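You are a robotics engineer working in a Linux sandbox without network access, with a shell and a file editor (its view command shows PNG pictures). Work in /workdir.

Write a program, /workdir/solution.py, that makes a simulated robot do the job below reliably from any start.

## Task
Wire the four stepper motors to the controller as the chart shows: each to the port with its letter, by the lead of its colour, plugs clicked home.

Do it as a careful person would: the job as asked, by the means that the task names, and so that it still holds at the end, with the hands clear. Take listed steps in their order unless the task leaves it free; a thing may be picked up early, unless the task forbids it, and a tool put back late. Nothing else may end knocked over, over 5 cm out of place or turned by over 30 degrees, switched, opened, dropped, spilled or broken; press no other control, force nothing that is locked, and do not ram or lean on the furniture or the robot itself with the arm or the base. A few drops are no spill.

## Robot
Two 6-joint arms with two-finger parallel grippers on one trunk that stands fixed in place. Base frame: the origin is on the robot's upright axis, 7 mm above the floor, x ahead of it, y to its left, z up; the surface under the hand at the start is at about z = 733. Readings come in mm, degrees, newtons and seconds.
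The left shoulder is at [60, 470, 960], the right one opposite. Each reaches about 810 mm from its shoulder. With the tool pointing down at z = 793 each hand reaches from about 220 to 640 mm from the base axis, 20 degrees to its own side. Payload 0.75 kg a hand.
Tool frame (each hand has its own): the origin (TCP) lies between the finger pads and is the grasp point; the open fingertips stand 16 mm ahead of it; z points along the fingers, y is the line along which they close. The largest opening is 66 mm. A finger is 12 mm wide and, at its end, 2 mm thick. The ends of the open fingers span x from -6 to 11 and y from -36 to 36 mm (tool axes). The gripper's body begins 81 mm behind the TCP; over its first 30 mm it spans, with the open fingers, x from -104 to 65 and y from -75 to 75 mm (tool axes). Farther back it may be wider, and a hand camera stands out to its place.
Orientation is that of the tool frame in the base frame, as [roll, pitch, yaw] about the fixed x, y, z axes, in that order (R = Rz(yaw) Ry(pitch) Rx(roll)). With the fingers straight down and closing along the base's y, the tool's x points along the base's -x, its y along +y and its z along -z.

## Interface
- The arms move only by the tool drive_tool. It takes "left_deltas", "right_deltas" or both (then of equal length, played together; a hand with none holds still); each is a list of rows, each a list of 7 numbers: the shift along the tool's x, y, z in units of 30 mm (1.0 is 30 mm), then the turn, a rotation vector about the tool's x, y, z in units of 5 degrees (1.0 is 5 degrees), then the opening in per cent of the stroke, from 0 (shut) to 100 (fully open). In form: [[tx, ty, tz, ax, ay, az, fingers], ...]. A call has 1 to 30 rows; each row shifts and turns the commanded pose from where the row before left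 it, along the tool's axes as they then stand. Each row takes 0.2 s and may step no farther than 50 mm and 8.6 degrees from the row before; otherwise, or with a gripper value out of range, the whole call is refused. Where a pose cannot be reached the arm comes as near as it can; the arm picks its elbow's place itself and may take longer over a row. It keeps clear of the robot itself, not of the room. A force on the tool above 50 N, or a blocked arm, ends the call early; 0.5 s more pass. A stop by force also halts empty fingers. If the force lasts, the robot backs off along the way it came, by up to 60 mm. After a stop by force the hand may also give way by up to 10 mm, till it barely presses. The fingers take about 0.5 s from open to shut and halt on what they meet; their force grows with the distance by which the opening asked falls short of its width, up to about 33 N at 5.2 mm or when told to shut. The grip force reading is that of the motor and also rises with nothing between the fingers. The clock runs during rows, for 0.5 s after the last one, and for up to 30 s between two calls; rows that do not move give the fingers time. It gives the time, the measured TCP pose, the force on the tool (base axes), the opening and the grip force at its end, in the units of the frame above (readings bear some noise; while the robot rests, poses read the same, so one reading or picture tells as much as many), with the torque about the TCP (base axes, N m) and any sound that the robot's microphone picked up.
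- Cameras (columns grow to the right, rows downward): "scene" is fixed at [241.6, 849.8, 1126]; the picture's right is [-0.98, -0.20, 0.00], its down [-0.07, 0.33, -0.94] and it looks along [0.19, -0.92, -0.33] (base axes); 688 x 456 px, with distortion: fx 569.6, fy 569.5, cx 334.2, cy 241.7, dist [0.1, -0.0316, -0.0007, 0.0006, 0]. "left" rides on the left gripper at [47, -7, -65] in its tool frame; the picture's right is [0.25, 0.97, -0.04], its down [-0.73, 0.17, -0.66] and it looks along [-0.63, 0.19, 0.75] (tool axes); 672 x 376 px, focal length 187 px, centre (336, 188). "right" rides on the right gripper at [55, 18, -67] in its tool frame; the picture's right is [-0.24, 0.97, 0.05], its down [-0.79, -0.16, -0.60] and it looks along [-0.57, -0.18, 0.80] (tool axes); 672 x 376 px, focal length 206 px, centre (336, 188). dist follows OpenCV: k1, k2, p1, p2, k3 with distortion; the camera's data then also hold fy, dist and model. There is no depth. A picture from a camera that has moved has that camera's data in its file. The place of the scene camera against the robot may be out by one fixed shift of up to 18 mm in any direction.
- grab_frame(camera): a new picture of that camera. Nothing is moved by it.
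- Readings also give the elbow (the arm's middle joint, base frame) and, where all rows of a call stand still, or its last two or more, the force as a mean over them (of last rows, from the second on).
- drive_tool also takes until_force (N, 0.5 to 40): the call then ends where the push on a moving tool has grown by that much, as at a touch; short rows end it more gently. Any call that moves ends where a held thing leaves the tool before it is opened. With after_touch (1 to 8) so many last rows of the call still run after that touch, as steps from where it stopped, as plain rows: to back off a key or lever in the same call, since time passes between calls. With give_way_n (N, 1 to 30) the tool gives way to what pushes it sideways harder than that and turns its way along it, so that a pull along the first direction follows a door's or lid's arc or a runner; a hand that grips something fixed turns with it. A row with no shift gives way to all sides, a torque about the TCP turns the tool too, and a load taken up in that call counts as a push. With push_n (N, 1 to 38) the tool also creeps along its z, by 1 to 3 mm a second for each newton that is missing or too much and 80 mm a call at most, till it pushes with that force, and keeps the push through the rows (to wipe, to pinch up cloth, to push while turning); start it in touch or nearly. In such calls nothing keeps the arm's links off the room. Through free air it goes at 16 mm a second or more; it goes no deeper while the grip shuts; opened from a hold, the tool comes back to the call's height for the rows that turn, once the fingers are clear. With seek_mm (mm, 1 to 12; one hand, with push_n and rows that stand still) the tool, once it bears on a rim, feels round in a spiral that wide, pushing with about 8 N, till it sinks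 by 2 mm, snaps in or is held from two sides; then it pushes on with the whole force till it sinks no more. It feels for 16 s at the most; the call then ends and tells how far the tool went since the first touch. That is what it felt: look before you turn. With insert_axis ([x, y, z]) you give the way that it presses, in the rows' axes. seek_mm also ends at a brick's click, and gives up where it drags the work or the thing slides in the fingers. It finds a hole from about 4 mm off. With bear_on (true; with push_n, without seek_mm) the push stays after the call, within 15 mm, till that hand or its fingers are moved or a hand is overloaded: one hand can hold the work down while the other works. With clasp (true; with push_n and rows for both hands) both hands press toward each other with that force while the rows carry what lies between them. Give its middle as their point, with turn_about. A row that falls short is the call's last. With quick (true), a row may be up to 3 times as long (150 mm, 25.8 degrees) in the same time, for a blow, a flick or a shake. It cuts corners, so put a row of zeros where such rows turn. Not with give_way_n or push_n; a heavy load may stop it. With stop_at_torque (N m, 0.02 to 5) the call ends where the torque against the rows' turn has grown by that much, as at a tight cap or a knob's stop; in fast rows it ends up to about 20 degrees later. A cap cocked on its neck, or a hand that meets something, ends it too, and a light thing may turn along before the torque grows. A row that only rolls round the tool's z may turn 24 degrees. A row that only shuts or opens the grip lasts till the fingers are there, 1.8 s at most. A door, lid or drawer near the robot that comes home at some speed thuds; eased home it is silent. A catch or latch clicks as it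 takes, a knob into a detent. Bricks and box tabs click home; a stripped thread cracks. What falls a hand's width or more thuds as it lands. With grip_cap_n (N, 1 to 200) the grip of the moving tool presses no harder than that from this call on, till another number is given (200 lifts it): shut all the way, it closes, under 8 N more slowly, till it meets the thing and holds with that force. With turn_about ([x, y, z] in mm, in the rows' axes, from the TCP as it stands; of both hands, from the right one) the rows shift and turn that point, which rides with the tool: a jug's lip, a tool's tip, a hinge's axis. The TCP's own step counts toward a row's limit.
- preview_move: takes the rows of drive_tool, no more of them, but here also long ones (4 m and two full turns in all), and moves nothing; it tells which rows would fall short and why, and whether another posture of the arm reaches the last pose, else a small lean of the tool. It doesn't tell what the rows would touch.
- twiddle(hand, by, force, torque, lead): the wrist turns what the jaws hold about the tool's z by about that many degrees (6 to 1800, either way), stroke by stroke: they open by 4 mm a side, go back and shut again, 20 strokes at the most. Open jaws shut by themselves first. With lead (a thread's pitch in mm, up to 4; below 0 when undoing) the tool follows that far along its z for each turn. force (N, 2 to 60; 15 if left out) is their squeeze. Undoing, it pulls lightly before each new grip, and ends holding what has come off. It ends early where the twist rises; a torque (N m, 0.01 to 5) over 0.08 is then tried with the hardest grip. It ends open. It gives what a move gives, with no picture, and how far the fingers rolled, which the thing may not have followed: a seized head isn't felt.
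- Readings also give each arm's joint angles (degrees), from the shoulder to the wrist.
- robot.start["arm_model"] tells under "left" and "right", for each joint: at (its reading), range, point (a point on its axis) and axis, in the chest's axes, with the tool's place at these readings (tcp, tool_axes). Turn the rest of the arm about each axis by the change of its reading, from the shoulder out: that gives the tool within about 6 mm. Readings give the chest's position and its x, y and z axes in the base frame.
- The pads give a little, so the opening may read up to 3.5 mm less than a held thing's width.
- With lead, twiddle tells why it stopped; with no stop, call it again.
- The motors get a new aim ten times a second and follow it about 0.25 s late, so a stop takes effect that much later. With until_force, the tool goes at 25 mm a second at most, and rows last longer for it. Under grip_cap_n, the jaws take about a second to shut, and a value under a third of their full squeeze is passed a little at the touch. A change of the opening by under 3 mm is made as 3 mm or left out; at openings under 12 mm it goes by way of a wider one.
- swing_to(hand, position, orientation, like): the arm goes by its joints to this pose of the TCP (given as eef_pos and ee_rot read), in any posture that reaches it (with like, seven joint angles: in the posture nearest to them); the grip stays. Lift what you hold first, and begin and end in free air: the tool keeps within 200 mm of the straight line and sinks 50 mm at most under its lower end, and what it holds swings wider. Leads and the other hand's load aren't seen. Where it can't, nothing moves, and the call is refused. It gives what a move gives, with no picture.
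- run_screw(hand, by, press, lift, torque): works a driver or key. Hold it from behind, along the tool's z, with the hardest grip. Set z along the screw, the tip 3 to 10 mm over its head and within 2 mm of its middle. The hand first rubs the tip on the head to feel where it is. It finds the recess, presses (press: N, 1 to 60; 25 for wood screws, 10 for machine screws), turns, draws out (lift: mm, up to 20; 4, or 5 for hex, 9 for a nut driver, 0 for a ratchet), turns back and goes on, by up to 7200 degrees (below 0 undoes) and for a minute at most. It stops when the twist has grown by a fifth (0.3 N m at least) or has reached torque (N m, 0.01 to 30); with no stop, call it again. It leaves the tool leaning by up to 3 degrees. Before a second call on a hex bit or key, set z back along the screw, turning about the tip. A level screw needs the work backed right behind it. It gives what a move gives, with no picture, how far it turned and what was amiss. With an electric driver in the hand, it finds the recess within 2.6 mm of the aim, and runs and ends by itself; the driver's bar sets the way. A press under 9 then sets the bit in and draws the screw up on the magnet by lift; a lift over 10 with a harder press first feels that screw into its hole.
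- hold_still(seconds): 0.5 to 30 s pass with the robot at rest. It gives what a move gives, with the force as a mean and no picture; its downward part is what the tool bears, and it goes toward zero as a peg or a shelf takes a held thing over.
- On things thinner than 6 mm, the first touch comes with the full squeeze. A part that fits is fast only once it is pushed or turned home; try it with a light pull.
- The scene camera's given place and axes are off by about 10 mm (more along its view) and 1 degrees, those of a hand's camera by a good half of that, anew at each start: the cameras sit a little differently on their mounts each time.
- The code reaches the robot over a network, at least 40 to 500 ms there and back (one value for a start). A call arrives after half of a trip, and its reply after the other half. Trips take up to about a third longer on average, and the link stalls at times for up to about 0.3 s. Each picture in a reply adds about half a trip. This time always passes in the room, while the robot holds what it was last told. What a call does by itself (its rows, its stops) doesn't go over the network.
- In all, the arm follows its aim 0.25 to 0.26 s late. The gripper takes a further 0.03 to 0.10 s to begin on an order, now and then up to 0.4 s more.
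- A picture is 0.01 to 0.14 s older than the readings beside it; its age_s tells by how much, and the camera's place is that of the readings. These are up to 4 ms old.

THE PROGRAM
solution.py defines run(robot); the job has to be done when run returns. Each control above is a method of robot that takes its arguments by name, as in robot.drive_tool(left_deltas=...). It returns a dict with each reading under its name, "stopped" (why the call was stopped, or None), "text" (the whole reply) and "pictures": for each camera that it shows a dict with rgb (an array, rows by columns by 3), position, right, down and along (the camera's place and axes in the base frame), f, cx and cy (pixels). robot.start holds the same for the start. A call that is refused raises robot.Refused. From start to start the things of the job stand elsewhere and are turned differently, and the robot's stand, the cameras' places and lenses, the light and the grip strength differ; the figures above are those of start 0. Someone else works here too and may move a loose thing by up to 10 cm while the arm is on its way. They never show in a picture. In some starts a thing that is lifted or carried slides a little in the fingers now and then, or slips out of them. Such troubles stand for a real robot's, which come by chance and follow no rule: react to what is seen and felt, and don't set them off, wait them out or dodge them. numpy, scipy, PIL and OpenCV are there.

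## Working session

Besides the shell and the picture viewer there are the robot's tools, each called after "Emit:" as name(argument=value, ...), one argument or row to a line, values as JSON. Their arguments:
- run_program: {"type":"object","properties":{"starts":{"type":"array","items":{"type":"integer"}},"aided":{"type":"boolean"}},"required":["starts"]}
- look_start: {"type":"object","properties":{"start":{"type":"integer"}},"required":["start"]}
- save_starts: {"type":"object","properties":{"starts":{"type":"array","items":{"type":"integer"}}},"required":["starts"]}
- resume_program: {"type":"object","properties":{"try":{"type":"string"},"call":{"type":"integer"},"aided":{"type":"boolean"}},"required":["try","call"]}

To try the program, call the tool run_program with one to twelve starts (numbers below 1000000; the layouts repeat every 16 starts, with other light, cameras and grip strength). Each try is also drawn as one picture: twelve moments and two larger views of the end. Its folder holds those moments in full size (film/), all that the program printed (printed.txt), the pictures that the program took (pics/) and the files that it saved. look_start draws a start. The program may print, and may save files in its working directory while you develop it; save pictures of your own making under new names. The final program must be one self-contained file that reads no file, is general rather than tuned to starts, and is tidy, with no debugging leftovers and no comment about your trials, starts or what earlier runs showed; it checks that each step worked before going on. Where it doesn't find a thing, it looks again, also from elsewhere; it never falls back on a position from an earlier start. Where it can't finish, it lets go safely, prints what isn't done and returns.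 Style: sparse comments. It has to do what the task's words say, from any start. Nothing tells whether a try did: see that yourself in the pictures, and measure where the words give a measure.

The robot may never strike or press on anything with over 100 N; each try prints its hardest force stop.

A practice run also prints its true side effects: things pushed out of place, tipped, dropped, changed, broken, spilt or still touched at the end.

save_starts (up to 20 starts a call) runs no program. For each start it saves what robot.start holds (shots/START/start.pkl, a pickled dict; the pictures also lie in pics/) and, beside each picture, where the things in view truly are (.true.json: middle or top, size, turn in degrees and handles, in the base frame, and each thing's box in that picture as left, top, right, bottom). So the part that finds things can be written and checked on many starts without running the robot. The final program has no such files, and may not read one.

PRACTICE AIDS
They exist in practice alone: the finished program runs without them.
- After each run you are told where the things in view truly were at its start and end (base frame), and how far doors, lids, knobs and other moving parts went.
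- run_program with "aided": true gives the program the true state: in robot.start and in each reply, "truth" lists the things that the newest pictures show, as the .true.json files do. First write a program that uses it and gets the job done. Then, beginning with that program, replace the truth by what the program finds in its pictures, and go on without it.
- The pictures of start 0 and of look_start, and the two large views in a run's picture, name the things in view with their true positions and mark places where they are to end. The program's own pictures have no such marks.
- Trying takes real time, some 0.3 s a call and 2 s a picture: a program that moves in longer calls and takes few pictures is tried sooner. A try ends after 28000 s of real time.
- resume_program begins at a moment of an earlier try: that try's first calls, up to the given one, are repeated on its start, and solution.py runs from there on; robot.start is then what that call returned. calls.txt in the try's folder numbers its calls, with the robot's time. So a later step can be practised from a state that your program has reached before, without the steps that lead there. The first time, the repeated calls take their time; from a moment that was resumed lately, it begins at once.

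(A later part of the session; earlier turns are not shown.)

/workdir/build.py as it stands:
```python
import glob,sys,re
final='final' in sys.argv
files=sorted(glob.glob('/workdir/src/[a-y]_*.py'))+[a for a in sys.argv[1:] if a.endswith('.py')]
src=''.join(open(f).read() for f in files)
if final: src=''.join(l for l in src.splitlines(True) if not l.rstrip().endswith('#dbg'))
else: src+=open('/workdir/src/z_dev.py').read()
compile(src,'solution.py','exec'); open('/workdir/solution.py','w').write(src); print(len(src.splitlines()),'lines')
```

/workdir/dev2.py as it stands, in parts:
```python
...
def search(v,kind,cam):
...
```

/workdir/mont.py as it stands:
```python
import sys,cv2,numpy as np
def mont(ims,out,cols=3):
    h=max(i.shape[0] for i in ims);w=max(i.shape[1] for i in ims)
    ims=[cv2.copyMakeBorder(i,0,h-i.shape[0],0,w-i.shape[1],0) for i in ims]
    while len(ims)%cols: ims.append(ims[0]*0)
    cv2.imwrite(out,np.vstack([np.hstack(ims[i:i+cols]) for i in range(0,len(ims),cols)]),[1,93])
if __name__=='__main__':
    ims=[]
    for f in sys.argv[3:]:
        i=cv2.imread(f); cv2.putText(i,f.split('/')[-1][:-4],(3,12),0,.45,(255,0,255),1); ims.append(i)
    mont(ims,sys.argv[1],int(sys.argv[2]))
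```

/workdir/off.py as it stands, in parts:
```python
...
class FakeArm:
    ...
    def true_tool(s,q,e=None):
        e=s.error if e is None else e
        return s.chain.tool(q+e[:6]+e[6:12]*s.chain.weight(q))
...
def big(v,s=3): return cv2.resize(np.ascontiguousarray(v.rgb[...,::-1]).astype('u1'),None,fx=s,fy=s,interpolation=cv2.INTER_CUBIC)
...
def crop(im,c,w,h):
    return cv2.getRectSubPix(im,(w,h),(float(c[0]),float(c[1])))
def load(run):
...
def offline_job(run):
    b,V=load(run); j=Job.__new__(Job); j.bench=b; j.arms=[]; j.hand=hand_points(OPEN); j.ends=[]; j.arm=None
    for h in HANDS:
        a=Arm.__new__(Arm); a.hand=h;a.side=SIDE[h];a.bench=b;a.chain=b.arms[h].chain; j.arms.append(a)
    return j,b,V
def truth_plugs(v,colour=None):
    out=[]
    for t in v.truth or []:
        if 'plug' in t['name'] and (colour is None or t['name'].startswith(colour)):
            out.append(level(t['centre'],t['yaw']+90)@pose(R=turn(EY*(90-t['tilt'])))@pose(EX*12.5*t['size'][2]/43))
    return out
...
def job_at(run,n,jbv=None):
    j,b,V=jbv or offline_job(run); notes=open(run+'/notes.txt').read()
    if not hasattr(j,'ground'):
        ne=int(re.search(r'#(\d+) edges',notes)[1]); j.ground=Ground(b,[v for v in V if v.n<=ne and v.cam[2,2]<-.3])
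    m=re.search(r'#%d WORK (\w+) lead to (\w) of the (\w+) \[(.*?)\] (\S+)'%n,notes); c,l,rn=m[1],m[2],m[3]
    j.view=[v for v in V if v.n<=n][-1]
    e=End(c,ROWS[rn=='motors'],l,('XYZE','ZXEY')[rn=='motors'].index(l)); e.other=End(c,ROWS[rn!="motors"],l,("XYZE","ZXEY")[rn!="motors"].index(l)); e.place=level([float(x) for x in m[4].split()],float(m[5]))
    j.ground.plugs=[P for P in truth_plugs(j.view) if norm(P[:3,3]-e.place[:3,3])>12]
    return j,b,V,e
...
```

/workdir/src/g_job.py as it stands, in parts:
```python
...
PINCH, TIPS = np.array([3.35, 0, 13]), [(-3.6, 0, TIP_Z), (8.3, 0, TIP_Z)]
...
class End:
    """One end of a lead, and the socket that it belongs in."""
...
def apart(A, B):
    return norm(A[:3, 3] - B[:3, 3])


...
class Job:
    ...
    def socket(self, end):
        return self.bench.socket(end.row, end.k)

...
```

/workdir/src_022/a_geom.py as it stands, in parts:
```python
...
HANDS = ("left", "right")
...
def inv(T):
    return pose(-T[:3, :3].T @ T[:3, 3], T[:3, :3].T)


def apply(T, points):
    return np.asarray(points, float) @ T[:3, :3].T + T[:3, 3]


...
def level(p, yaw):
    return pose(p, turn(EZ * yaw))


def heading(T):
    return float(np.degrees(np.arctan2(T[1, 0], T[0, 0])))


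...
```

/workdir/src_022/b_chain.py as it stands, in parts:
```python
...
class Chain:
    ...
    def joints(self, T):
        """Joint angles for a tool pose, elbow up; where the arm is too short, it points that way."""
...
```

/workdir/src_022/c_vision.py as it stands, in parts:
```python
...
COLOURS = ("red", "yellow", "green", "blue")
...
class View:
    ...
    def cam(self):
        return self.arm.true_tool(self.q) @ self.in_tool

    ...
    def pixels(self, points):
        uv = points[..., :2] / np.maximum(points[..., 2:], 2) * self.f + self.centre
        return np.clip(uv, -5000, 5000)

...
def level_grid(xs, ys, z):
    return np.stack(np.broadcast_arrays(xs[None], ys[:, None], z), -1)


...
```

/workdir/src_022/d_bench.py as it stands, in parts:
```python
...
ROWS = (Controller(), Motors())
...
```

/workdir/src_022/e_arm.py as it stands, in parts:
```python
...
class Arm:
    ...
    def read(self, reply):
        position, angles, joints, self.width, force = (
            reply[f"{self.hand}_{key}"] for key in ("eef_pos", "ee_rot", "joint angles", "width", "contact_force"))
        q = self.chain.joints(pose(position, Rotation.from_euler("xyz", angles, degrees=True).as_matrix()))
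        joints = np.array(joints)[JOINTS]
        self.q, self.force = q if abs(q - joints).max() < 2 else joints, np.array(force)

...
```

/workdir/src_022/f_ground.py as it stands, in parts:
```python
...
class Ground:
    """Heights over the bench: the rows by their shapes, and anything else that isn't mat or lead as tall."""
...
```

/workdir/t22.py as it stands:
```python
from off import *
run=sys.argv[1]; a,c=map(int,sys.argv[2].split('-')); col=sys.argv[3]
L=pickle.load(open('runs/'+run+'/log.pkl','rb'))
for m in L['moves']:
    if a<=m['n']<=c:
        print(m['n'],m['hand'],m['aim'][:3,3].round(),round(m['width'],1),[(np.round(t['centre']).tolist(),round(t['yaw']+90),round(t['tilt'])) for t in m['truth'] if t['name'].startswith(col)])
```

```bash
cd /workdir && ls *.py | tr '\n' ' '; ls runs | grep -i -E "resum|from" ; sed -n 1,140p src/c_vision.py
```

```text
ba0.py base.py build.py dev1.py dev2.py dev3.py dev4.py dev5.py dev6.py dev7.py dev8.py edit.py mont.py off.py p.py solution.py summ.py t1.py t10.py t11.py t12.py t13.py t14.py t15.py t16.py t17.py t18.py t19.py t2.py t20.py t21.py t22.py t23.py t24.py t25.py t26.py t27.py t28.py t29.py t3.py t30.py t31.py t32.py t33.py t34.py t4.py t40.py t5.py t6.py t7.py t8.py t9.py zoom.py 
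# ---------------------------------------------------------------- pictures

COLOURS = ("red", "yellow", "green", "blue")
TIP_Z, TIP_X = 16.0, (-1.6, 8.3)


def ramp(x, low, high):
    return np.clip((x - low) / (high - low), 0, 1)


def sample(image, uv, mode=cv2.INTER_LINEAR):
    uv = np.asarray(uv, np.float32)
    return cv2.remap(image, uv[..., 0], uv[..., 1], mode)


def fill_hull(image, uv, value):
    hull = cv2.convexHull(np.round(np.clip(uv, -3000, 3000) * 8).astype(np.int32))
    cv2.fillConvexPoly(image, hull, value, shift=3)


def finger_sections(width, side):
    """Corners of a finger's cross-sections in the tool frame, from the tip back."""
    sections = [(TIP_Z, TIP_X, (0, 1.7)), (-32, (-19, 19), (4.5, 23)), (-50, (-27, 28), (6, 36)),
                (-81, (-27, 28), (8, 40))]
    return [np.array([(x, side * (width / 2 + y), z) for x in xs for y in ys]) for z, xs, ys in sections]


class View:
    """A hand camera's picture, with the arm's readings and the colour maps made from it."""

    def __init__(self, picture, arm):
        self.rgb = np.asarray(picture["rgb"], np.float32)
        self.f, self.centre = picture["f"], np.array([picture["cx"], picture["cy"]]) - 0.5
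        axes = np.array([picture["right"], picture["down"], picture["along"]]).T
        self.arm, self.q, self.width = arm, arm.q, arm.width
        self.mount = inv(arm.chain.tool(self.q)) @ pose(picture["position"], Rotation.from_matrix(axes).as_matrix())
        self.maps = {}

    @property
    def cam(self):
        return self.arm.true_tool(self.q) @ self.in_tool

    @property
    def in_tool(self):
        return self.mount @ step(self.arm.error[-6:])

    def pixels(self, points):
        uv = points[..., :2] / np.maximum(points[..., 2:], 2) * self.f + self.centre
        return np.clip(uv, -5000, 5000)

    def on_plane(self, uv, z):
        """Where the rays of these pixels meet a level plane; far away if they don't."""
        cam = self.cam
        rays = np.concatenate([(uv - self.centre) / self.f, np.ones_like(uv[..., :1])], -1) @ cam[:3, :3].T
        return cam[:3, 3] + rays * (z - cam[2, 3]) / np.minimum(rays[..., 2:], -1e-3)

    def at(self, name, points):
        """A map's values at a grid of points in the room."""
        return sample(self[name], self.pixels(apply(inv(self.cam), points)))

    def __getitem__(self, name):
        if name not in self.maps:
            self.maps[name] = np.asarray(self.make(name), np.float32)
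        return self.maps[name]

    def make(self, name):
        r, g, b = cv2.split(self.rgb)
        if name == "grey":
            return (r + g + b) / 3
        if name == "pale":
            return np.minimum(np.minimum(r, g), b)
        if name == "clear":
            mask = np.ones(r.shape, np.uint8)
            for side in (1, -1):
                uv = [self.pixels(apply(inv(self.in_tool), s)) for s in finger_sections(self.width, side)]
                for near, far in zip(uv, uv[1:]):
                    fill_hull(mask, np.r_[near, far], 0)
            return cv2.erode(mask, np.ones((5, 5), np.uint8))
        if name == "tint":
            logs = np.log(cv2.GaussianBlur(self.rgb, (0, 0), 0.7) + 6)
            return logs[..., [0, 2]] - logs[..., [1]]
        if name == "mat tint":
            uv = np.stack(np.meshgrid(np.arange(0.0, r.shape[1], 4), np.arange(0.0, r.shape[0], 4)), -1)
            tint = self["tint"][::4, ::4]
            mat = self.arm.bench.on_mat(self.on_plane(uv, self.arm.bench.height)) & (self["clear"][::4, ::4] > 0)
            mat &= (tint[..., 0] < -0.1) & (self["grey"][::4, ::4] > 20)
            if mat.sum() > 300:
                self.arm.mat_tint = np.median(tint[mat], 0)
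            return self.arm.mat_tint
        u, v = cv2.split(self["tint"])
        mu, mv = self["mat tint"]
        if name.endswith(" edge"):
            return {"red": r - g, "yellow": (r + g) / 2 - b, "blue": b - np.maximum(g, r),
                    "green": g - np.maximum(r * np.exp(-mu), b * np.exp(-mv))}[name[:-5]]
        lit = ramp(np.maximum(np.maximum(r, g), b), 15, 30)
        if name == "red":
            return lit * ramp(u, 0.4, 0.7) * ramp(v, -0.9, -0.6) * ramp(v, 0.6, 0.4)
        if name == "yellow":
            return lit * ramp(v - mv / 2, -0.3, -0.6) * ramp(u, -0.2, -0.03) * ramp(u, 0.65, 0.45)
        if name == "blue":
            return lit * ramp(v - mv / 2, 0.2, 0.45) * ramp(u, 0.0, -0.2)
        if name == "green":
            return lit * ramp(np.minimum(0.75 * (mu - u), 1.3 * (mv - v)), 0.1, 0.26)
        if name == "white":
            return ramp(np.hypot(u + 0.02, v - mv / 4), 0.28, 0.16) * self["pale"]
        if name == "flat":
            mat = lit * ramp(np.hypot(0.8 * (u - mu + 0.02), v - mv), 0.17, 0.11)
            shade = np.percentile(np.r_[self["grey"][mat * self["clear"] > 0.9], 100], 70)
            return np.max([mat * ramp(self["grey"], 1.5 * shade, 1.25 * shade), *(self[c] for c in COLOURS)], 0)
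        raise KeyError(name)


# ---------------------------------------------------------------- fitting outlines

def panel(x, half, low, high, sense=1):
    """Edges (start, end, way to the bright side) of an upright rectangle."""
    points = np.array([(x, half, high), (x, -half, high), (x, -half, low), (x, half, low)], float)
    return [(a, b, sense * (points.mean(0) - (a + b) / 2)) for a, b in zip(points, np.roll(points, -1, 0))]


def silhouette(box, eye, radius=0.0):
    """Edges of a bright, rounded box's outline, keyed by the two faces (axis, end) that meet there."""
    box = np.add(box, [[radius], [-radius]])
    seen = np.array([eye < box[0], eye > box[1]])
    edges = {}
    for (i, j), a, b in itertools.product(((0, 1), (0, 2), (1, 2)), (0, 1), (0, 1)):
        if seen[a, i] != seen[b, j]:
            ends = box.copy()
            ends[:, i], ends[:, j] = box[a, i], box[b, j]
            inward, across = box.mean(0) - ends.mean(0), np.cross(ends[1] - ends[0], ends[0] - eye)
            edges[i, a, j, b] = (*(ends - radius * np.sign(across @ inward) * across / norm(across)), inward)
    return edges


class Shape:
    """A rigid thing, made of like units at fixed anchors; a unit's size may vary."""
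    anchors = np.zeros((1, 3))
    solids = ()
    behind_fingers = True
```

```bash
cd /workdir && cat > mkres.py <<'E'
from off import *
import zlib,base64
run,n=sys.argv[1],int(sys.argv[2])
j,b,V=offline_job(run); notes=open(run+'/notes.txt').read(); ne=int(re.search(r'#(\d+) edges',notes)[1])
g=Ground(b,[v for v in V if v.n<=ne and v.cam[2,2]<-.3])
M=[m for m in b.log['moves'] if m['n']<=n]
arms={h:[{k:m[k] for k in ('aim','lag','width')} for m in M if m['hand']==h][-1] for h in HANDS}
class T: truth=M[-1]['truth']
pl={c:sorted(truth_plugs(T,c),key=lambda P:-P[1,3]) for c in COLOURS}
blob=base64.b85encode(zlib.compress(pickle.dumps((b.x,g.heights,np.int16(g.inland),arms,pl))))
open('res.py','w').write('''
import zlib,base64
def _survey(self):
    x,heights,inland,arms,pl=pickle.loads(zlib.decompress(base64.b85decode(%r)))
    self.bench.x=x; self.bench.seen={*self.arms,*ROWS}
    g=self.ground=Ground.__new__(Ground); g.bench,g.plugs,g.heights,g.inland=self.bench,[],heights,np.float32(inland); g.grid=level_grid(g.xs,g.ys,self.bench.height+3)
    for a in self.arms:
        a.aim,a.lag,a.opening=(arms[a.hand][k] for k in ('aim','lag','width')); a.command=a.chain.joints(a.aim)
    self.arm=self.arms[%d]
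    for c,l in zip(COLOURS,'XYZE'):
        e=[End(c,r,l,o.index(l)) for r,o in zip(ROWS,('XYZE','ZXEY'))]; e[0].other,e[1].other=e[::-1]; self.ends+=e; self.depths[c]=0
        for x,P in zip(e,pl[c]):
            x.place=level(np.r_[P[:2,3],self.bench.height+7],heading(P)) if P[2,3]>self.bench.height else None
            if apart(P,self.socket(x))<14: x.row.taken.add(x.k); x.clicks=1; x.place=self.socket(x)
Job.survey=_survey
'''%(blob,HANDS.index(M[-1]['hand'])))
E
python3 mkres.py runs/022_start40 421 && python3 build.py res.py && sed -n 420,423p runs/022_start40/calls.txt
```

```text
1844 lines
420 763.0 s drive_tool
421 763.6 s grab_frame
422 765.6 s drive_tool
423 769.9 s drive_tool
```

Emit:
resume_program(
  try="022_start40",
  call=421,
  aided=true,
)

```text
start 40: the program ran to its end; ended at 1646 s after 573 calls; force stops 2, the hardest at 57 N; side effects: mw green lead a was dropped, not set down; picture: runs/023_start40/film.png
truly, at the start (base frame, mm): green motor lead middle [306.0, 90.0, 733.0]; green motor plug middle [269.0, 329.0, 737.0], turned 18.0 degrees; green motor plug middle [258.0, -142.0, 737.0], turned 177.0 degrees; yellow motor lead middle [409.0, 91.0, 733.0]; yellow motor plug middle [384.0, 312.0, 737.0], turned 49.0 degrees; yellow motor plug middle [332.0, -124.0, 737.0], turned 130.0 degrees; blue motor lead middle [498.0, 125.0, 733.0]; blue motor plug middle [445.0, 358.0, 737.0], turned 24.0 degrees; blue motor plug middle [485.0, -108.0, 737.0], turned -165.0 degrees; red motor lead middle [380.0, 72.0, 734.0]; red motor plug middle [347.0, 308.0, 737.0], turned -12.0 degrees; red motor plug middle [408.0, -166.0, 737.0], turned 155.0 degrees; dropper bottle middle [333.0, 404.0, 779.0],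 turned -137.0 degrees; dusting brush middle [347.0, 489.0, 780.0], turned -51.0 degrees; grease pot middle [349.0, 543.0, 760.0], turned -127.0 degrees; bed glue stick middle [301.0, 587.0, 774.0], turned -73.0 degrees
truly, at the end (base frame, mm): green motor lead middle [384.0, 119.0, 743.0]; green motor plug middle [462.0, 230.0, 737.0], turned -58.0 degrees; green motor plug middle [529.0, 18.0, 760.0], turned -87.0 degrees; yellow motor lead middle [459.0, 33.0, 745.0]; yellow motor plug middle [534.0, 223.0, 761.0], turned -92.0 degrees; yellow motor plug middle [526.0, -175.0, 760.0], turned -94.0 degrees; blue motor lead middle [444.0, 46.0, 742.0]; blue motor plug middle [532.0, 138.0, 759.0], turned -93.0 degrees; blue motor plug middle [527.0, -111.0, 760.0], turned -90.0 degrees; red motor lead middle [442.0, 121.0, 741.0]; red motor plug middle [534.0, 265.0, 758.0], turned -89.0 degrees; red motor plug middle [529.0, -45.0, 760.0], turned -94.0 degrees; dropper bottle middle [333.0, 404.0, 779.0], turned -137.0 degrees; dusting brush middle [347.0, 489.0, 780.0], turned -51.0 degrees; grease pot middle [349.0, 543.0, 760.0], turned -127.0 degrees; bed glue stick middle [301.0, 587.0, 774.0], turned -73.0 degrees
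green lead to Z of the controller: the fingers didn't get its plug alone
green lead to Z of the controller: the fingers didn't get its plug alone
green lead to Z of the controller: its plug has gone
green lead to Z of the controller: its plug has gone
green lead to Z of the controller: its plug has gone
green lead to Z of the controller: the fingers didn't get its plug alone
green lead to Z of the controller: the fingers didn't get its plug alone
green lead to Z of the controller: the fingers didn't get its plug alone
green lead to Z of the controller: its plug has gone
green lead to Z of the controller: the fingers didn't get its plug alone
green lead to Z of the controller: the fingers didn't get its plug alone
Not done: green lead to Z of the controller
```

```bash
cd /workdir; grep -E "WORK|TROUBLE|drag|CORD|cord|width|INSERT|GAP|TEXT| at " runs/023_start40/notes.txt | cut -c1-170; python3 t22.py 023_start40 20-60 green | cut -c1-90
```

```text
 787.3 #16 CORD END
 787.3 #16 at green lead to Z of the controller (array([246.  , 127.  , 732.68]), 0)
 797.5 #21 WORK green lead to Z of the controller [246.   127.   732.68] 0.0 DRAG False False
 797.5 #21 drag 22.67 [268.07 121.93 731.68] [392.56 102.75 764.08] left 0 0 True
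 802.2 #24 cord hits [0. 1. 2. 3.]
 811.7 #32 cord width 1.7
 855.1 #55 at green lead to Z of the controller (array([360.08, 111.6 , 736.37]), -100)
 865.5 #60 WORK green lead to Z of the controller [360.08 111.6  736.37] -100.0 DRAG False False
 865.5 #60 drag 49.38 [361.89 160.72 731.68] [361.39 224.03 763.68] left 0 0 False
 878.3 #64 cord hits [-3. -2. -1.  0.]
 886.0 #70 cord width 1.9
 905.1 #79 WORK green lead to Z of the controller [391.96 177.35 736.68] -59.63 MOVE left 25
 923.8 #92 width 13.61 clearance 0
 940.3 #101 WORK green lead to Z of the controller [386.26 195.45 736.68] -26.42 PLUG left 40
 956.0 #114 width 13.09 clearance 0
 972.3 #124 WORK green lead to Z of the controller [461.67 299.29 736.68] 0.26 PLUG left 40
 985.5 #135 width 13.82 clearance 0
1043.1 #164 at green lead to Z of the controller (array([358.9 , 277.69, 736.37]), 116)
1049.3 #167 WORK green lead to Z of the controller [361.74 278.12 736.68] 111.22 PLUG left 40
1065.4 #180 width 20.11 clearance 0
1065.4 #180 TROUBLE the fingers didn't get its plug alone
1071.7 #185 WORK green lead to Z of the controller [361.09 277.95 736.68] 105.26 PLUG left 40
1084.4 #196 width 20.63 clearance 0
1084.4 #196 TROUBLE the fingers didn't get its plug alone
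1092.3 #201 WORK green lead to Z of the controller [361.12 277.45 736.68] 104.5 DRAG False False
1092.3 #201 drag 48.83 [374.88 230.86 731.68] [374.42 174.18 763.68] left 0 0 False
1105.7 #205 cord hits [-3. -2. -1.  0.  1.]
1113.5 #211 cord width 2.2
1133.5 #220 WORK green lead to Z of the controller [372.05 220.8  736.68] 87.02 PLUG left 40
1140.2 #225 TROUBLE its plug has gone
1146.5 #230 WORK green lead to Z of the controller [371.3  220.05 736.68] 83.2 PLUG left 40
1151.9 #235 TROUBLE its plug has gone
1159.6 #240 WORK green lead to Z of the controller [371.79 220.82 736.68] 86.45 DRAG False False
1159.6 #240 drag 48.69 [370.77 172.4  731.68] [371.3  115.71 763.68] left 0 0 False
1172.3 #244 cord hits [-2. -1.  0.  1.]
1180.0 #250 cord width 1.9
1225.5 #276 at green lead to Z of the controller (array([381.17, 164.78, 736.37]), 76)
1232.8 #279 WORK green lead to Z of the controller [381.54 162.77 736.68] 68.69 PLUG left 40
1239.2 #284 TROUBLE its plug has gone
1271.1 #306 at green lead to Z of the controller (array([383.04, 164.18, 736.37]), 76)
1282.6 #311 WORK green lead to Z of the controller [383.04 164.18 736.37] 76.0 DRAG False False
1282.6 #311 drag 48.98 [366.65 118.27 731.68] [335.44  63.18 763.68] left 0 0 False
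1288.0 #314 cord hits [0. 1. 2. 3.]
1295.7 #320 cord width 1.9
1309.4 #330 WORK green lead to Z of the controller [354.37 111.83 736.68] 64.31 PLUG left 40
1323.4 #343 width 21.36 clearance 0
1323.4 #343 TROUBLE the fingers didn't get its plug alone
1329.5 #348 WORK green lead to Z of the controller [346.5  115.02 736.68] 63.62 PLUG left 40
1342.8 #360 width 21.36 clearance 0
1342.8 #360 TROUBLE the fingers didn't get its plug alone
1352.4 #367 WORK green lead to Z of the controller [340.11 119.29 736.68] 64.57 DRAG False False
1352.4 #367 drag 49.12 [320.89  74.36 731.68] [348.93  19.69 763.68] left 0 0 False
1356.2 #370 cord hits [-2. -1.  0.  1.]
1365.6 #378 cord width 2.2
1375.8 #386 WORK green lead to Z of the controller [379.78  67.59 736.68] 44.13 PLUG left 40
1388.7 #397 width 20.84 clearance 0
1388.7 #397 TROUBLE the fingers didn't get its plug alone
1395.8 #402 WORK green lead to Z of the controller [378.18  68.89 736.68] 41.76 PLUG left 40
1402.2 #407 TROUBLE its plug has gone
1408.8 #412 WORK green lead to Z of the controller [378.63  68.93 736.68] 41.42 DRAG False False
1408.8 #412 drag 48.77 [344.88  34.08 731.68] [312.49 -20.23 763.68] left 0 0 False
1412.7 #415 cord hits [-1.  0.  1.  2.  3.]
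1421.0 #422 cord width 2.2
1431.0 #430 WORK green lead to Z of the controller [341.21  20.95 736.68] 41.81 PLUG left 28
1445.9 #444 width 12.78 clearance 0
1462.3 #454 WORK green lead to Z of the controller [457.63 218.92 736.68] 16.89 PLUG left 40
1475.8 #466 width 20.63 clearance 0
1475.8 #466 TROUBLE the fingers didn't get its plug alone
1482.8 #471 WORK green lead to Z of the controller [456.5  224.1  736.68] 17.87 PLUG left 40
1496.6 #482 width 21.36 clearance 0
1496.6 #482 TROUBLE the fingers didn't get its plug alone
1502.4 #487 WORK green lead to Z of the controller [456.31 226.83 736.68] 22.63 DRAG False False
1502.4 #487 drag 48.84 [410.8  209.83 731.68] [317.67 208.63 763.68] left 0 0 False
1506.0 #490 cord hits [-2. -1.  0.  1.]
1514.4 #497 cord width 1.9
1524.8 #505 WORK green lead to Z of the controller [365.09 232.65 736.68] 25.95 PLUG left 40
1537.8 #516 width 14.56 clearance 0
1551.8 #524 TEXT ['heard: thud']
1559.9 #528 GAP yellow lead to Y of the motors 0.57 1
1564.6 #532 GAP blue lead to E of the motors 0.44 1
1569.5 #536 GAP red lead to X of the motors 0.48 1
1581.8 #541 GAP green lead to Z of the motors 0.33 1
1586.8 #545 GAP blue lead to E of the controller 0.52 1
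1591.8 #549 GAP yellow lead to Y of the controller 1.88 1
1636.5 #567 GAP yellow lead to Y of the controller 0.22 1
1641.1 #571 GAP red lead to X of the controller 1.18 1
20 left [283.  59. 878.] 43.9 [([205.0, 153.0, 555.0], 128, 4), ([529.0, 20.0, 761.0], -4,
22 left [269. 115. 884.] 43.9 [([205.0, 153.0, 555.0], 128, 4), ([529.0, 20.0, 761.0], -4,
23 left [267. 115. 787.] 43.9 [([205.0, 153.0, 555.0], 128, 4), ([529.0, 20.0, 761.0], -4,
25 left [265. 114. 761.] 19.0 [([205.0, 153.0, 555.0], 128, 4), ([529.0, 20.0, 761.0], -4,
26 left [269. 105. 763.] 19.0 [([205.0, 153.0, 555.0], 128, 4), ([529.0, 20.0, 761.0], -4,
27 left [265. 112. 758.] 19.0 [([205.0, 153.0, 555.0], 128, 4), ([529.0, 20.0, 761.0], -4,
28 left [264. 113. 752.] 19.0 [([205.0, 153.0, 555.0], 128, 4), ([529.0, 20.0, 761.0], -4,
29 left [267. 106. 750.] 19.0 [([205.0, 153.0, 555.0], 128, 4), ([529.0, 20.0, 761.0], -4,
30 left [264. 113. 741.] 19.0 [([205.0, 153.0, 555.0], 128, 4), ([529.0, 20.0, 761.0], -4,
31 left [267. 107. 742.] 19.2 [([205.0, 153.0, 555.0], 128, 4), ([529.0, 20.0, 761.0], -4,
32 left [267. 107. 742.] 1.7 [([203.0, 149.0, 555.0], 129, 4), ([529.0, 20.0, 761.0], -4, 
33 left [266. 110. 769.] 1.4 [([208.0, 147.0, 564.0], 114, 6), ([529.0, 20.0, 761.0], -4, 
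34 left [450.  63. 953.] 1.4 [([389.0, 80.0, 751.0], 175, 3), ([529.0, 20.0, 761.0], -4, 8
35 left [389.  94. 913.] 1.4 [([381.0, 104.0, 742.0], 76, 63), ([529.0, 20.0, 761.0], -4, 
36 left [387.  94. 762.] 1.4 [([381.0, 111.0, 742.0], 81, 103), ([529.0, 19.0, 761.0], -2,
37 left [390.  90. 752.] 1.4 [([377.0, 112.0, 739.0], 75, 100), ([529.0, 19.0, 760.0], -2,
38 left [390.  90. 752.] 27.4 [([365.0, 116.0, 739.0], 66, 101), ([529.0, 19.0, 760.0], -1
39 left [393.  88. 810.] 27.4 [([364.0, 115.0, 737.0], 66, 90), ([529.0, 19.0, 760.0], 0, 
40 left [392.  90. 895.] 44.4 [([363.0, 124.0, 741.0], -89, 90), ([529.0, 19.0, 760.0], 0,
41 left [367.  79. 928.] 44.4 [([363.0, 124.0, 741.0], -89, 90), ([529.0, 19.0, 760.0], 0,
43 left [506. 253. 918.] 44.4 [([363.0, 124.0, 741.0], -89, 90), ([529.0, 19.0, 760.0], 0,
45 left [353. 282. 924.] 44.4 [([363.0, 124.0, 741.0], -89, 90), ([529.0, 19.0, 760.0], 0,
47 left [400. 386. 918.] 44.4 [([363.0, 124.0, 741.0], -89, 90), ([529.0, 19.0, 760.0], 0,
49 left [ 285.  380. 1007.] 44.4 [([363.0, 124.0, 741.0], -89, 90), ([529.0, 19.0, 760.0],
50 right [357. -83. 912.] 44.2 [([363.0, 124.0, 741.0], -89, 90), ([529.0, 19.0, 760.0], 0
52 right [ 494. -253.  913.] 44.2 [([363.0, 124.0, 741.0], -89, 90), ([529.0, 19.0, 760.0]
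54 right [ 341. -289.  916.] 44.2 [([363.0, 124.0, 741.0], -89, 90), ([529.0, 19.0, 760.0]
56 right [ 273. -382. 1007.] 44.2 [([363.0, 124.0, 741.0], -89, 90), ([529.0, 19.0, 760.0]
57 left [293.  73. 883.] 44.4 [([363.0, 124.0, 741.0], -89, 90), ([529.0, 19.0, 760.0], 0,
59 left [343.  36. 883.] 44.4 [([363.0, 124.0, 741.0], -89, 90), ([529.0, 19.0, 760.0], 0,
```

View /workdir/runs/023_start40/film.png

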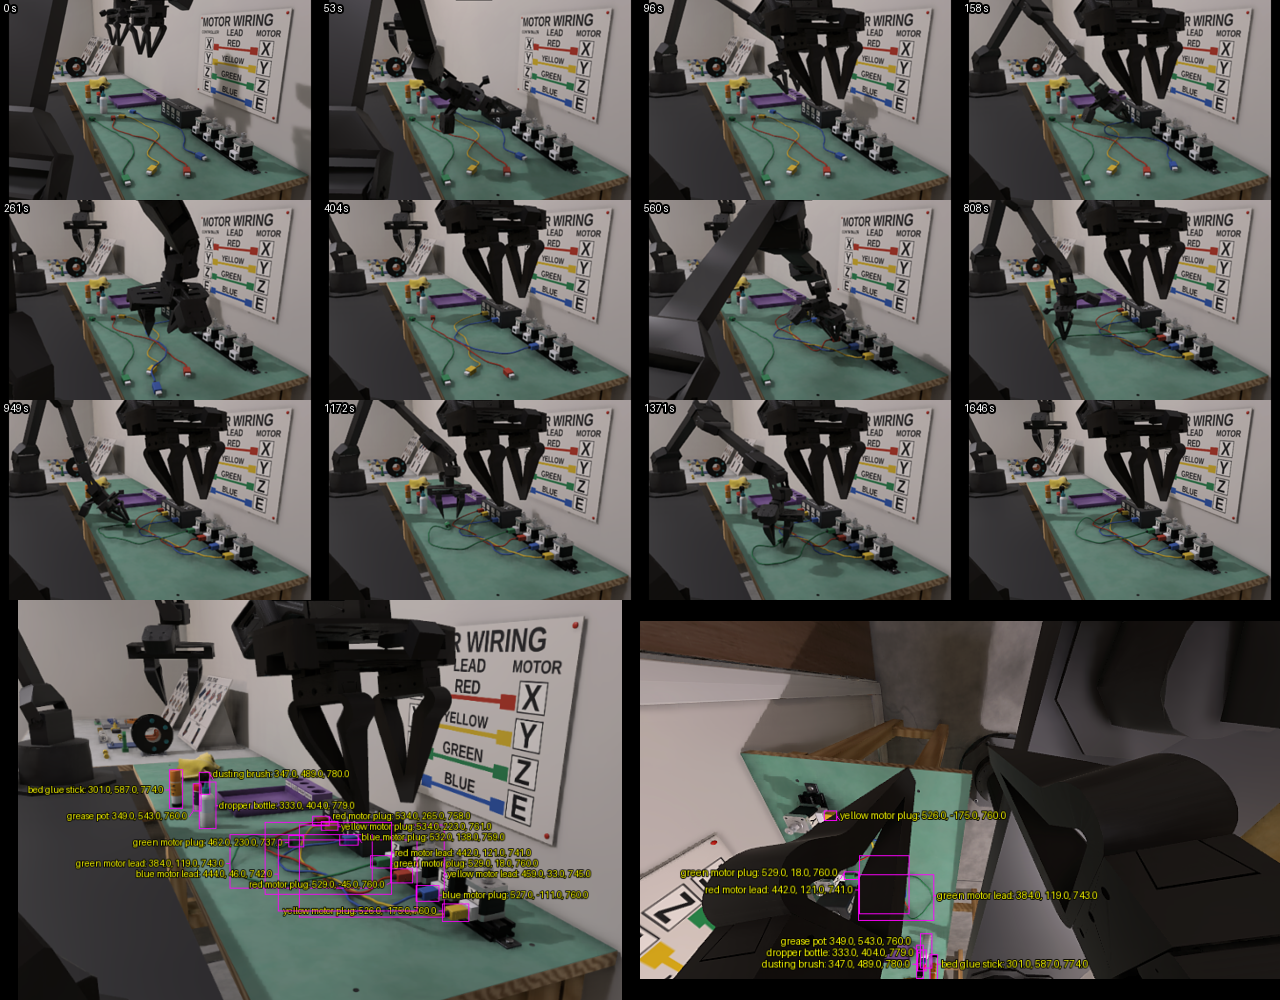

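```bash
cd /workdir && ls runs/023_start40/pics | head -5; ls runs/023_start40/pics | wc -l; python3 - <<'E'
from off import *
run='runs/023_start40'
b,V=load(run)
print(len(V),V[0].file,[v.n for v in V])
print([t for t in V[30].truth if 'green' in t['name']])
ims=[]
for v in V:
    T=v.arm.true_tool(v.q)
    if 24<v.width<30 and T[2,3]<790 and v.n<530:
        c=v.pixels(apply(inv(v.cam),np.r_[apply(T,PINCH)[:2],737]))*2
        im=crop(big(v,2),c,400,330); cv2.putText(im,str(v.n),(5,20),0,.7,(255,255,255),2); ims.append(im)
while len(ims)%4: ims.append(ims[0]*0)
cv2.imwrite('v/m.jpg',np.vstack([np.hstack(ims[i:i+4]) for i in range(0,len(ims),4)]),[1,88])
E
python3 t22.py 023_start40 91-142 green | cut -c1-80;python3 t22.py 023_start40 515-526 green | cut -c1-80; sed -n '/^class PlugShape/,$p' src/c_vision.py | sed -n '1,60p'; grep -n "def fit_plug" -A32 src/c_vision.py
```

```text
1011_right.json
1011_right.png
1015_right.json
1015_right.png
1019_right.json
238
118 runs/023_start40/pics/469_left.png [3, 5, 7, 9, 12, 14, 16, 19, 21, 24, 42, 44, 46, 48, 51, 53, 55, 58, 60, 64, 79, 82, 84, 101, 104, 106, 124, 127, 129, 147, 149, 151, 153, 155, 157, 160, 162, 164, 167, 170, 172, 185, 188, 190, 201, 205, 220, 223, 225, 230, 233, 235, 240, 244, 259, 261, 263, 265, 267, 269, 272, 274, 276, 279, 282, 284, 289, 291, 293, 295, 297, 299, 302, 304, 306, 309, 311, 314, 328, 330, 333, 335, 348, 351, 353, 365, 367, 370, 386, 389, 391, 402, 405, 407, 412, 415, 430, 433, 435, 454, 457, 459, 471, 474, 476, 487, 490, 505, 508, 510, 528, 532, 536, 541, 545, 549, 567, 571]
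[{'name': 'green motor lead', 'centre': [365.0, 106.0, 743.0], 'corners': [[307.0, 183.0, 746.0], [364.0, 27.0, 733.0], [510.0, 17.0, 760.0], [375.0, 245.0, 739.0]], 'top_z': 760.0}, {'name': 'green motor plug', 'centre': [368.0, 264.0, 739.0], 'size': [17.0, 13.0, 41.0], 'yaw': 21.0, 'tilt': 90, 'foot_top_z': [730.0, 748.0]}, {'name': 'green motor plug', 'centre': [529.0, 18.0, 760.0], 'size': [17.0, 13.0, 41.0], 'yaw': -87.0, 'tilt': 90, 'foot_top_z': [753.0, 767.0]}]
91 left [386. 174. 740.] 26.9 [([389.0, 186.0, 740.0], -59, 90), ([529.0, 19.0, 
92 left [386. 174. 740.] 13.0 [([384.0, 183.0, 740.0], -62, 90), ([529.0, 19.0, 
93 left [386. 189. 797.] 12.7 [([378.0, 197.0, 781.0], -58, 90), ([529.0, 19.0, 
94 left [377. 200. 796.] 12.7 [([368.0, 201.0, 786.0], -6, 90), ([529.0, 19.0, 7
95 left [389. 198. 789.] 12.7 [([377.0, 199.0, 786.0], -6, 90), ([529.0, 19.0, 7
96 left [379. 208. 755.] 12.7 [([379.0, 202.0, 763.0], 179, 92), ([529.0, 19.0, 
97 left [379. 208. 755.] 26.9 [([377.0, 197.0, 741.0], -25, 90), ([529.0, 19.0, 
98 left [387. 224. 798.] 26.9 [([377.0, 197.0, 741.0], -25, 90), ([529.0, 19.0, 
99 left [387. 224. 878.] 43.7 [([377.0, 197.0, 741.0], -25, 90), ([529.0, 19.0, 
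100 left [322. 168. 890.] 43.7 [([377.0, 197.0, 741.0], -25, 90), ([529.0, 19.0,
102 left [344. 203. 887.] 43.7 [([377.0, 197.0, 741.0], -25, 90), ([529.0, 19.0,
103 left [345. 199. 788.] 43.7 [([377.0, 197.0, 741.0], -25, 90), ([529.0, 19.0,
105 left [358. 192. 767.] 26.9 [([377.0, 197.0, 741.0], -25, 90), ([529.0, 19.0,
107 left [351. 198. 757.] 26.9 [([377.0, 197.0, 741.0], -25, 90), ([529.0, 19.0,
108 left [351. 199. 755.] 26.9 [([377.0, 197.0, 741.0], -25, 90), ([529.0, 19.0,
109 left [358. 192. 759.] 26.9 [([377.0, 197.0, 741.0], -25, 90), ([529.0, 19.0,
110 left [354. 189. 753.] 26.9 [([377.0, 197.0, 741.0], -25, 90), ([529.0, 19.0,
111 left [354. 189. 747.] 26.9 [([377.0, 197.0, 741.0], -25, 90), ([529.0, 19.0,
112 left [353. 191. 740.] 27.1 [([377.0, 197.0, 741.0], -25, 90), ([529.0, 19.0,
113 left [356. 192. 739.] 27.1 [([377.0, 197.0, 741.0], -25, 90), ([529.0, 19.0,
114 left [356. 192. 739.] 12.5 [([379.0, 205.0, 742.0], -87, 92), ([529.0, 19.0,
115 left [338. 199. 793.] 12.5 [([360.0, 205.0, 789.0], -88, 92), ([529.0, 19.0,
116 left [476. 169. 791.] 12.2 [([489.0, 184.0, 786.0], -41, 92), ([529.0, 18.0,
117 left [478. 163. 804.] 12.2 [([490.0, 180.0, 787.0], -64, 92), ([529.0, 18.0,
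118 left [430. 276. 796.] 12.2 [([448.0, 289.0, 790.0], -65, 92), ([529.0, 18.0,
119 left [436. 265. 769.] 12.2 [([448.0, 285.0, 771.0], -3, 93), ([529.0, 18.0, 
120 left [436. 265. 769.] 27.4 [([445.0, 287.0, 767.0], -30, 105), ([529.0, 18.0
121 left [423. 253. 813.] 27.4 [([428.0, 278.0, 797.0], -60, 127), ([529.0, 18.0
122 left [422. 255. 890.] 44.4 [([452.0, 295.0, 741.0], -3, 90), ([529.0, 18.0, 
123 left [396. 258. 888.] 44.4 [([452.0, 295.0, 741.0], -3, 90), ([529.0, 18.0, 
125 left [421. 285. 888.] 44.4 [([452.0, 295.0, 741.0], -3, 90), ([529.0, 18.0, 
126 left [421. 282. 787.] 44.4 [([452.0, 295.0, 741.0], -3, 90), ([529.0, 18.0, 
128 left [436. 282. 767.] 27.4 [([452.0, 295.0, 741.0], -3, 90), ([529.0, 18.0, 
130 left [428. 287. 758.] 27.4 [([452.0, 295.0, 741.0], -3, 90), ([529.0, 18.0, 
131 left [426. 285. 748.] 27.4 [([452.0, 295.0, 741.0], -3, 90), ([529.0, 18.0, 
132 left [433. 280. 748.] 27.4 [([452.0, 295.0, 741.0], -3, 90), ([529.0, 18.0, 
133 left [433. 280. 741.] 27.6 [([452.0, 295.0, 741.0], -3, 90), ([529.0, 18.0, 
134 left [433. 281. 739.] 27.6 [([452.0, 295.0, 741.0], -3, 90), ([529.0, 18.0, 
135 left [433. 281. 739.] 13.2 [([452.0, 301.0, 743.0], -20, 92), ([529.0, 18.0,
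136 left [416. 281. 794.] 13.2 [([436.0, 296.0, 788.0], -18, 92), ([529.0, 18.0,
137 left [473. 165. 790.] 13.2 [([489.0, 184.0, 787.0], -13, 92), ([529.0, 18.0,
138 left [474. 163. 791.] 13.0 [([491.0, 182.0, 788.0], -13, 92), ([529.0, 18.0,
139 left [427.  90. 793.] 13.0 [([446.0, 107.0, 790.0], -16, 92), ([529.0, 18.0,
140 left [430. 112. 778.] 13.0 [([422.0, 100.0, 784.0], 206, 88), ([529.0, 18.0,
141 left [415.  99. 772.] 12.7 [([457.0, 120.0, 776.0], 183, 92), ([529.0, 18.0,
142 left [415.  99. 772.] 26.9 [([452.0, 119.0, 774.0], 154, 102), ([529.0, 18.0
515 left [339. 200. 740.] 27.4 [([356.0, 222.0, 741.0], 28, 90), ([529.0, 18.0, 
516 left [339. 200. 740.] 13.9 [([354.0, 227.0, 745.0], 36, 89), ([529.0, 18.0, 
517 left [348. 210. 832.] 12.2 [([364.0, 229.0, 825.0], 82, 88), ([529.0, 18.0, 
518 left [473. 165. 827.] 12.2 [([489.0, 183.0, 825.0], 62, 87), ([529.0, 18.0, 
519 left [475. 164. 828.] 12.2 [([491.0, 181.0, 825.0], 64, 88), ([529.0, 18.0, 
520 left [436. 211. 792.] 12.2 [([450.0, 236.0, 789.0], 93, 87), ([529.0, 18.0, 
521 left [441. 210. 771.] 12.2 [([454.0, 229.0, 773.0], 32, 89), ([529.0, 18.0, 
522 left [441. 210. 771.] 27.1 [([454.0, 229.0, 767.0], 27, 94), ([529.0, 18.0, 
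523 left [437. 187. 818.] 27.1 [([445.0, 214.0, 795.0], 1, 103), ([529.0, 18.0, 
524 left [433. 192. 895.] 27.1 [([462.0, 230.0, 737.0], 32, 90), ([529.0, 18.0, 
525 left [ 284.  381. 1005.] 27.1 [([462.0, 230.0, 737.0], 32, 90), ([529.0, 18.
526 right [ 498. -165.  880.] 44.2 [([462.0, 230.0, 737.0], 32, 90), ([529.0, 18
class PlugShape(Shape):
    """Origin where the white nose leaves the body, x along the nose."""
    body = ((-26, -8.7, -6.6), (0, 8.7, 6.6))
    nose = ((0, -6.5, -3.6), (9, 6.5, 3.6))
    collar = ((-34, -4, -4), (-26, 4, 4))
    solids = (body, nose, collar)
    spacing = 2.5

    def __init__(self, colour, seated):
        self.colour, self.seated = colour, seated

    def edges(self, eye):
        nose = [edge for key, edge in silhouette(self.nose, eye, 0.4).items() if key[:2] != (0, 0) and not self.seated]
        return [(self.colour + " edge", silhouette(self.body, eye, 1.45).values()), ("pale", nose)]

    def boxes(self, size):
        return [box + [[cut], [-cut]] for box, cut in zip(super().boxes(size), (0.8, 0.4, 0))]


def find_edges(view, uv, normal, names, reach):
    """The nearest strong rise along each normal: its pixel, and a weight that is 0 where there is none."""
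    s = np.arange(-reach - 1, reach + 1.01, 0.5)
    profile = np.zeros((len(uv), len(s)))
    for name in set(names):
        k = names == name
        line, across = uv[k, None] + s[:, None] * normal[k, None], normal[k, None, ::-1] * [1, -1]
        profile[k] = sum(sample(view[name], line + d * across, cv2.INTER_CUBIC) for d in (-1, 0, 1)) / 3
    slope, s = profile[:, 2:] - profile[:, :-2], s[2:-2]
    mid = slope[:, 1:-1]
    score = np.where((mid >= slope[:, 2:]) & (mid > slope[:, :-2]), mid, 0) * np.exp(-0.5 * (s / reach) ** 2)
    i, k = np.arange(len(uv)), score.argmax(1)
    a, b, c = slope[i, k], slope[i, k + 1], slope[i, k + 2]
    offset = s[k] + 0.25 * np.clip((a - c) / np.minimum(a - 2 * b + c, -1e-6), -1, 1)
    return uv + offset[:, None] * normal, np.minimum(b / 15, 1) * (score[i, k] > 3)


class Fit:
    """A shape's pose in the camera's frame and its size, refined on the edges in one or more pictures.

    spread gives how far the first guess may be out: mm (3), degrees (3) in the shape's axes, and size.
    """

    def __init__(self, pairs, T, size, spread, reaches=(4, 3, 2, 1.5)):
        x, prior = np.zeros(8), 1 / np.r_[spread, 0.2] ** 2
        self.T, self.size, self.count, self.share = T, size, 0, 0.0
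        for reach in reaches:
            found = []
            for view, shape in pairs:
                anchor, offset, uv, normal, names = shape.probes(view, T @ step(x), size + x[6])
                if len(uv) > 8:
                    found.append((view, anchor, offset, normal, *find_edges(view, uv, normal, names, reach)))
            if not found:
                return
            strength = np.concatenate([f[-1] for f in found])

            def misfit(x):
                return x[7] + np.concatenate([((v.pixels(apply(T @ step(x), a + (size + x[6]) * o)) - uv) * n).sum(1)
                                              for v, a, o, n, uv, _ in found])

            for _ in range(3):
488:def fit_plug(view, colour, guesses, spread, seated=False):
489-    """A plug's pose in the room, refined from the best of these guesses; None if it isn't there."""
490-    size, shape, fits = view.arm.bench.size, PlugShape(colour, seated), []
491-    for guess in guesses:
492-        fit = Fit([(view, shape)], inv(view.cam) @ guess, size, [*spread, 1e-4], (6, 4, 3, 2, 1.5))
493-        core = apply(view.cam @ fit.T, level_grid(np.arange(-22.0, -3), np.arange(-5.0, 6), 0) * size)
494-        area = max(view.at("clear", core).sum(), core[..., 0].size / 2)
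495-        filled = sum(view.at(c, core).sum() / area * (1 if c == colour else -1) for c in COLOURS)
496-        note("  plug", fit.count, fit.share, filled, unstep(inv(guess) @ view.cam @ fit.T))  #dbg
497-        if filled > 0.5 and (seated or fit.share > 0.55) or filled > -0.1 and fit.share > 0.85 and fit.count > 20:
498-            fits.append(fit)
499-    best = max(fits, key=lambda fit: fit.share + 0.15 * (fit is fits[0]), default=None)
500-    LOG["views"][-1].setdefault("plugs", []).append((colour, guesses[0], spread, view.cam @ (best or fit).T, view.arm.bench.x.copy()))  #dbg
501-    return best and view.cam @ best.T
```

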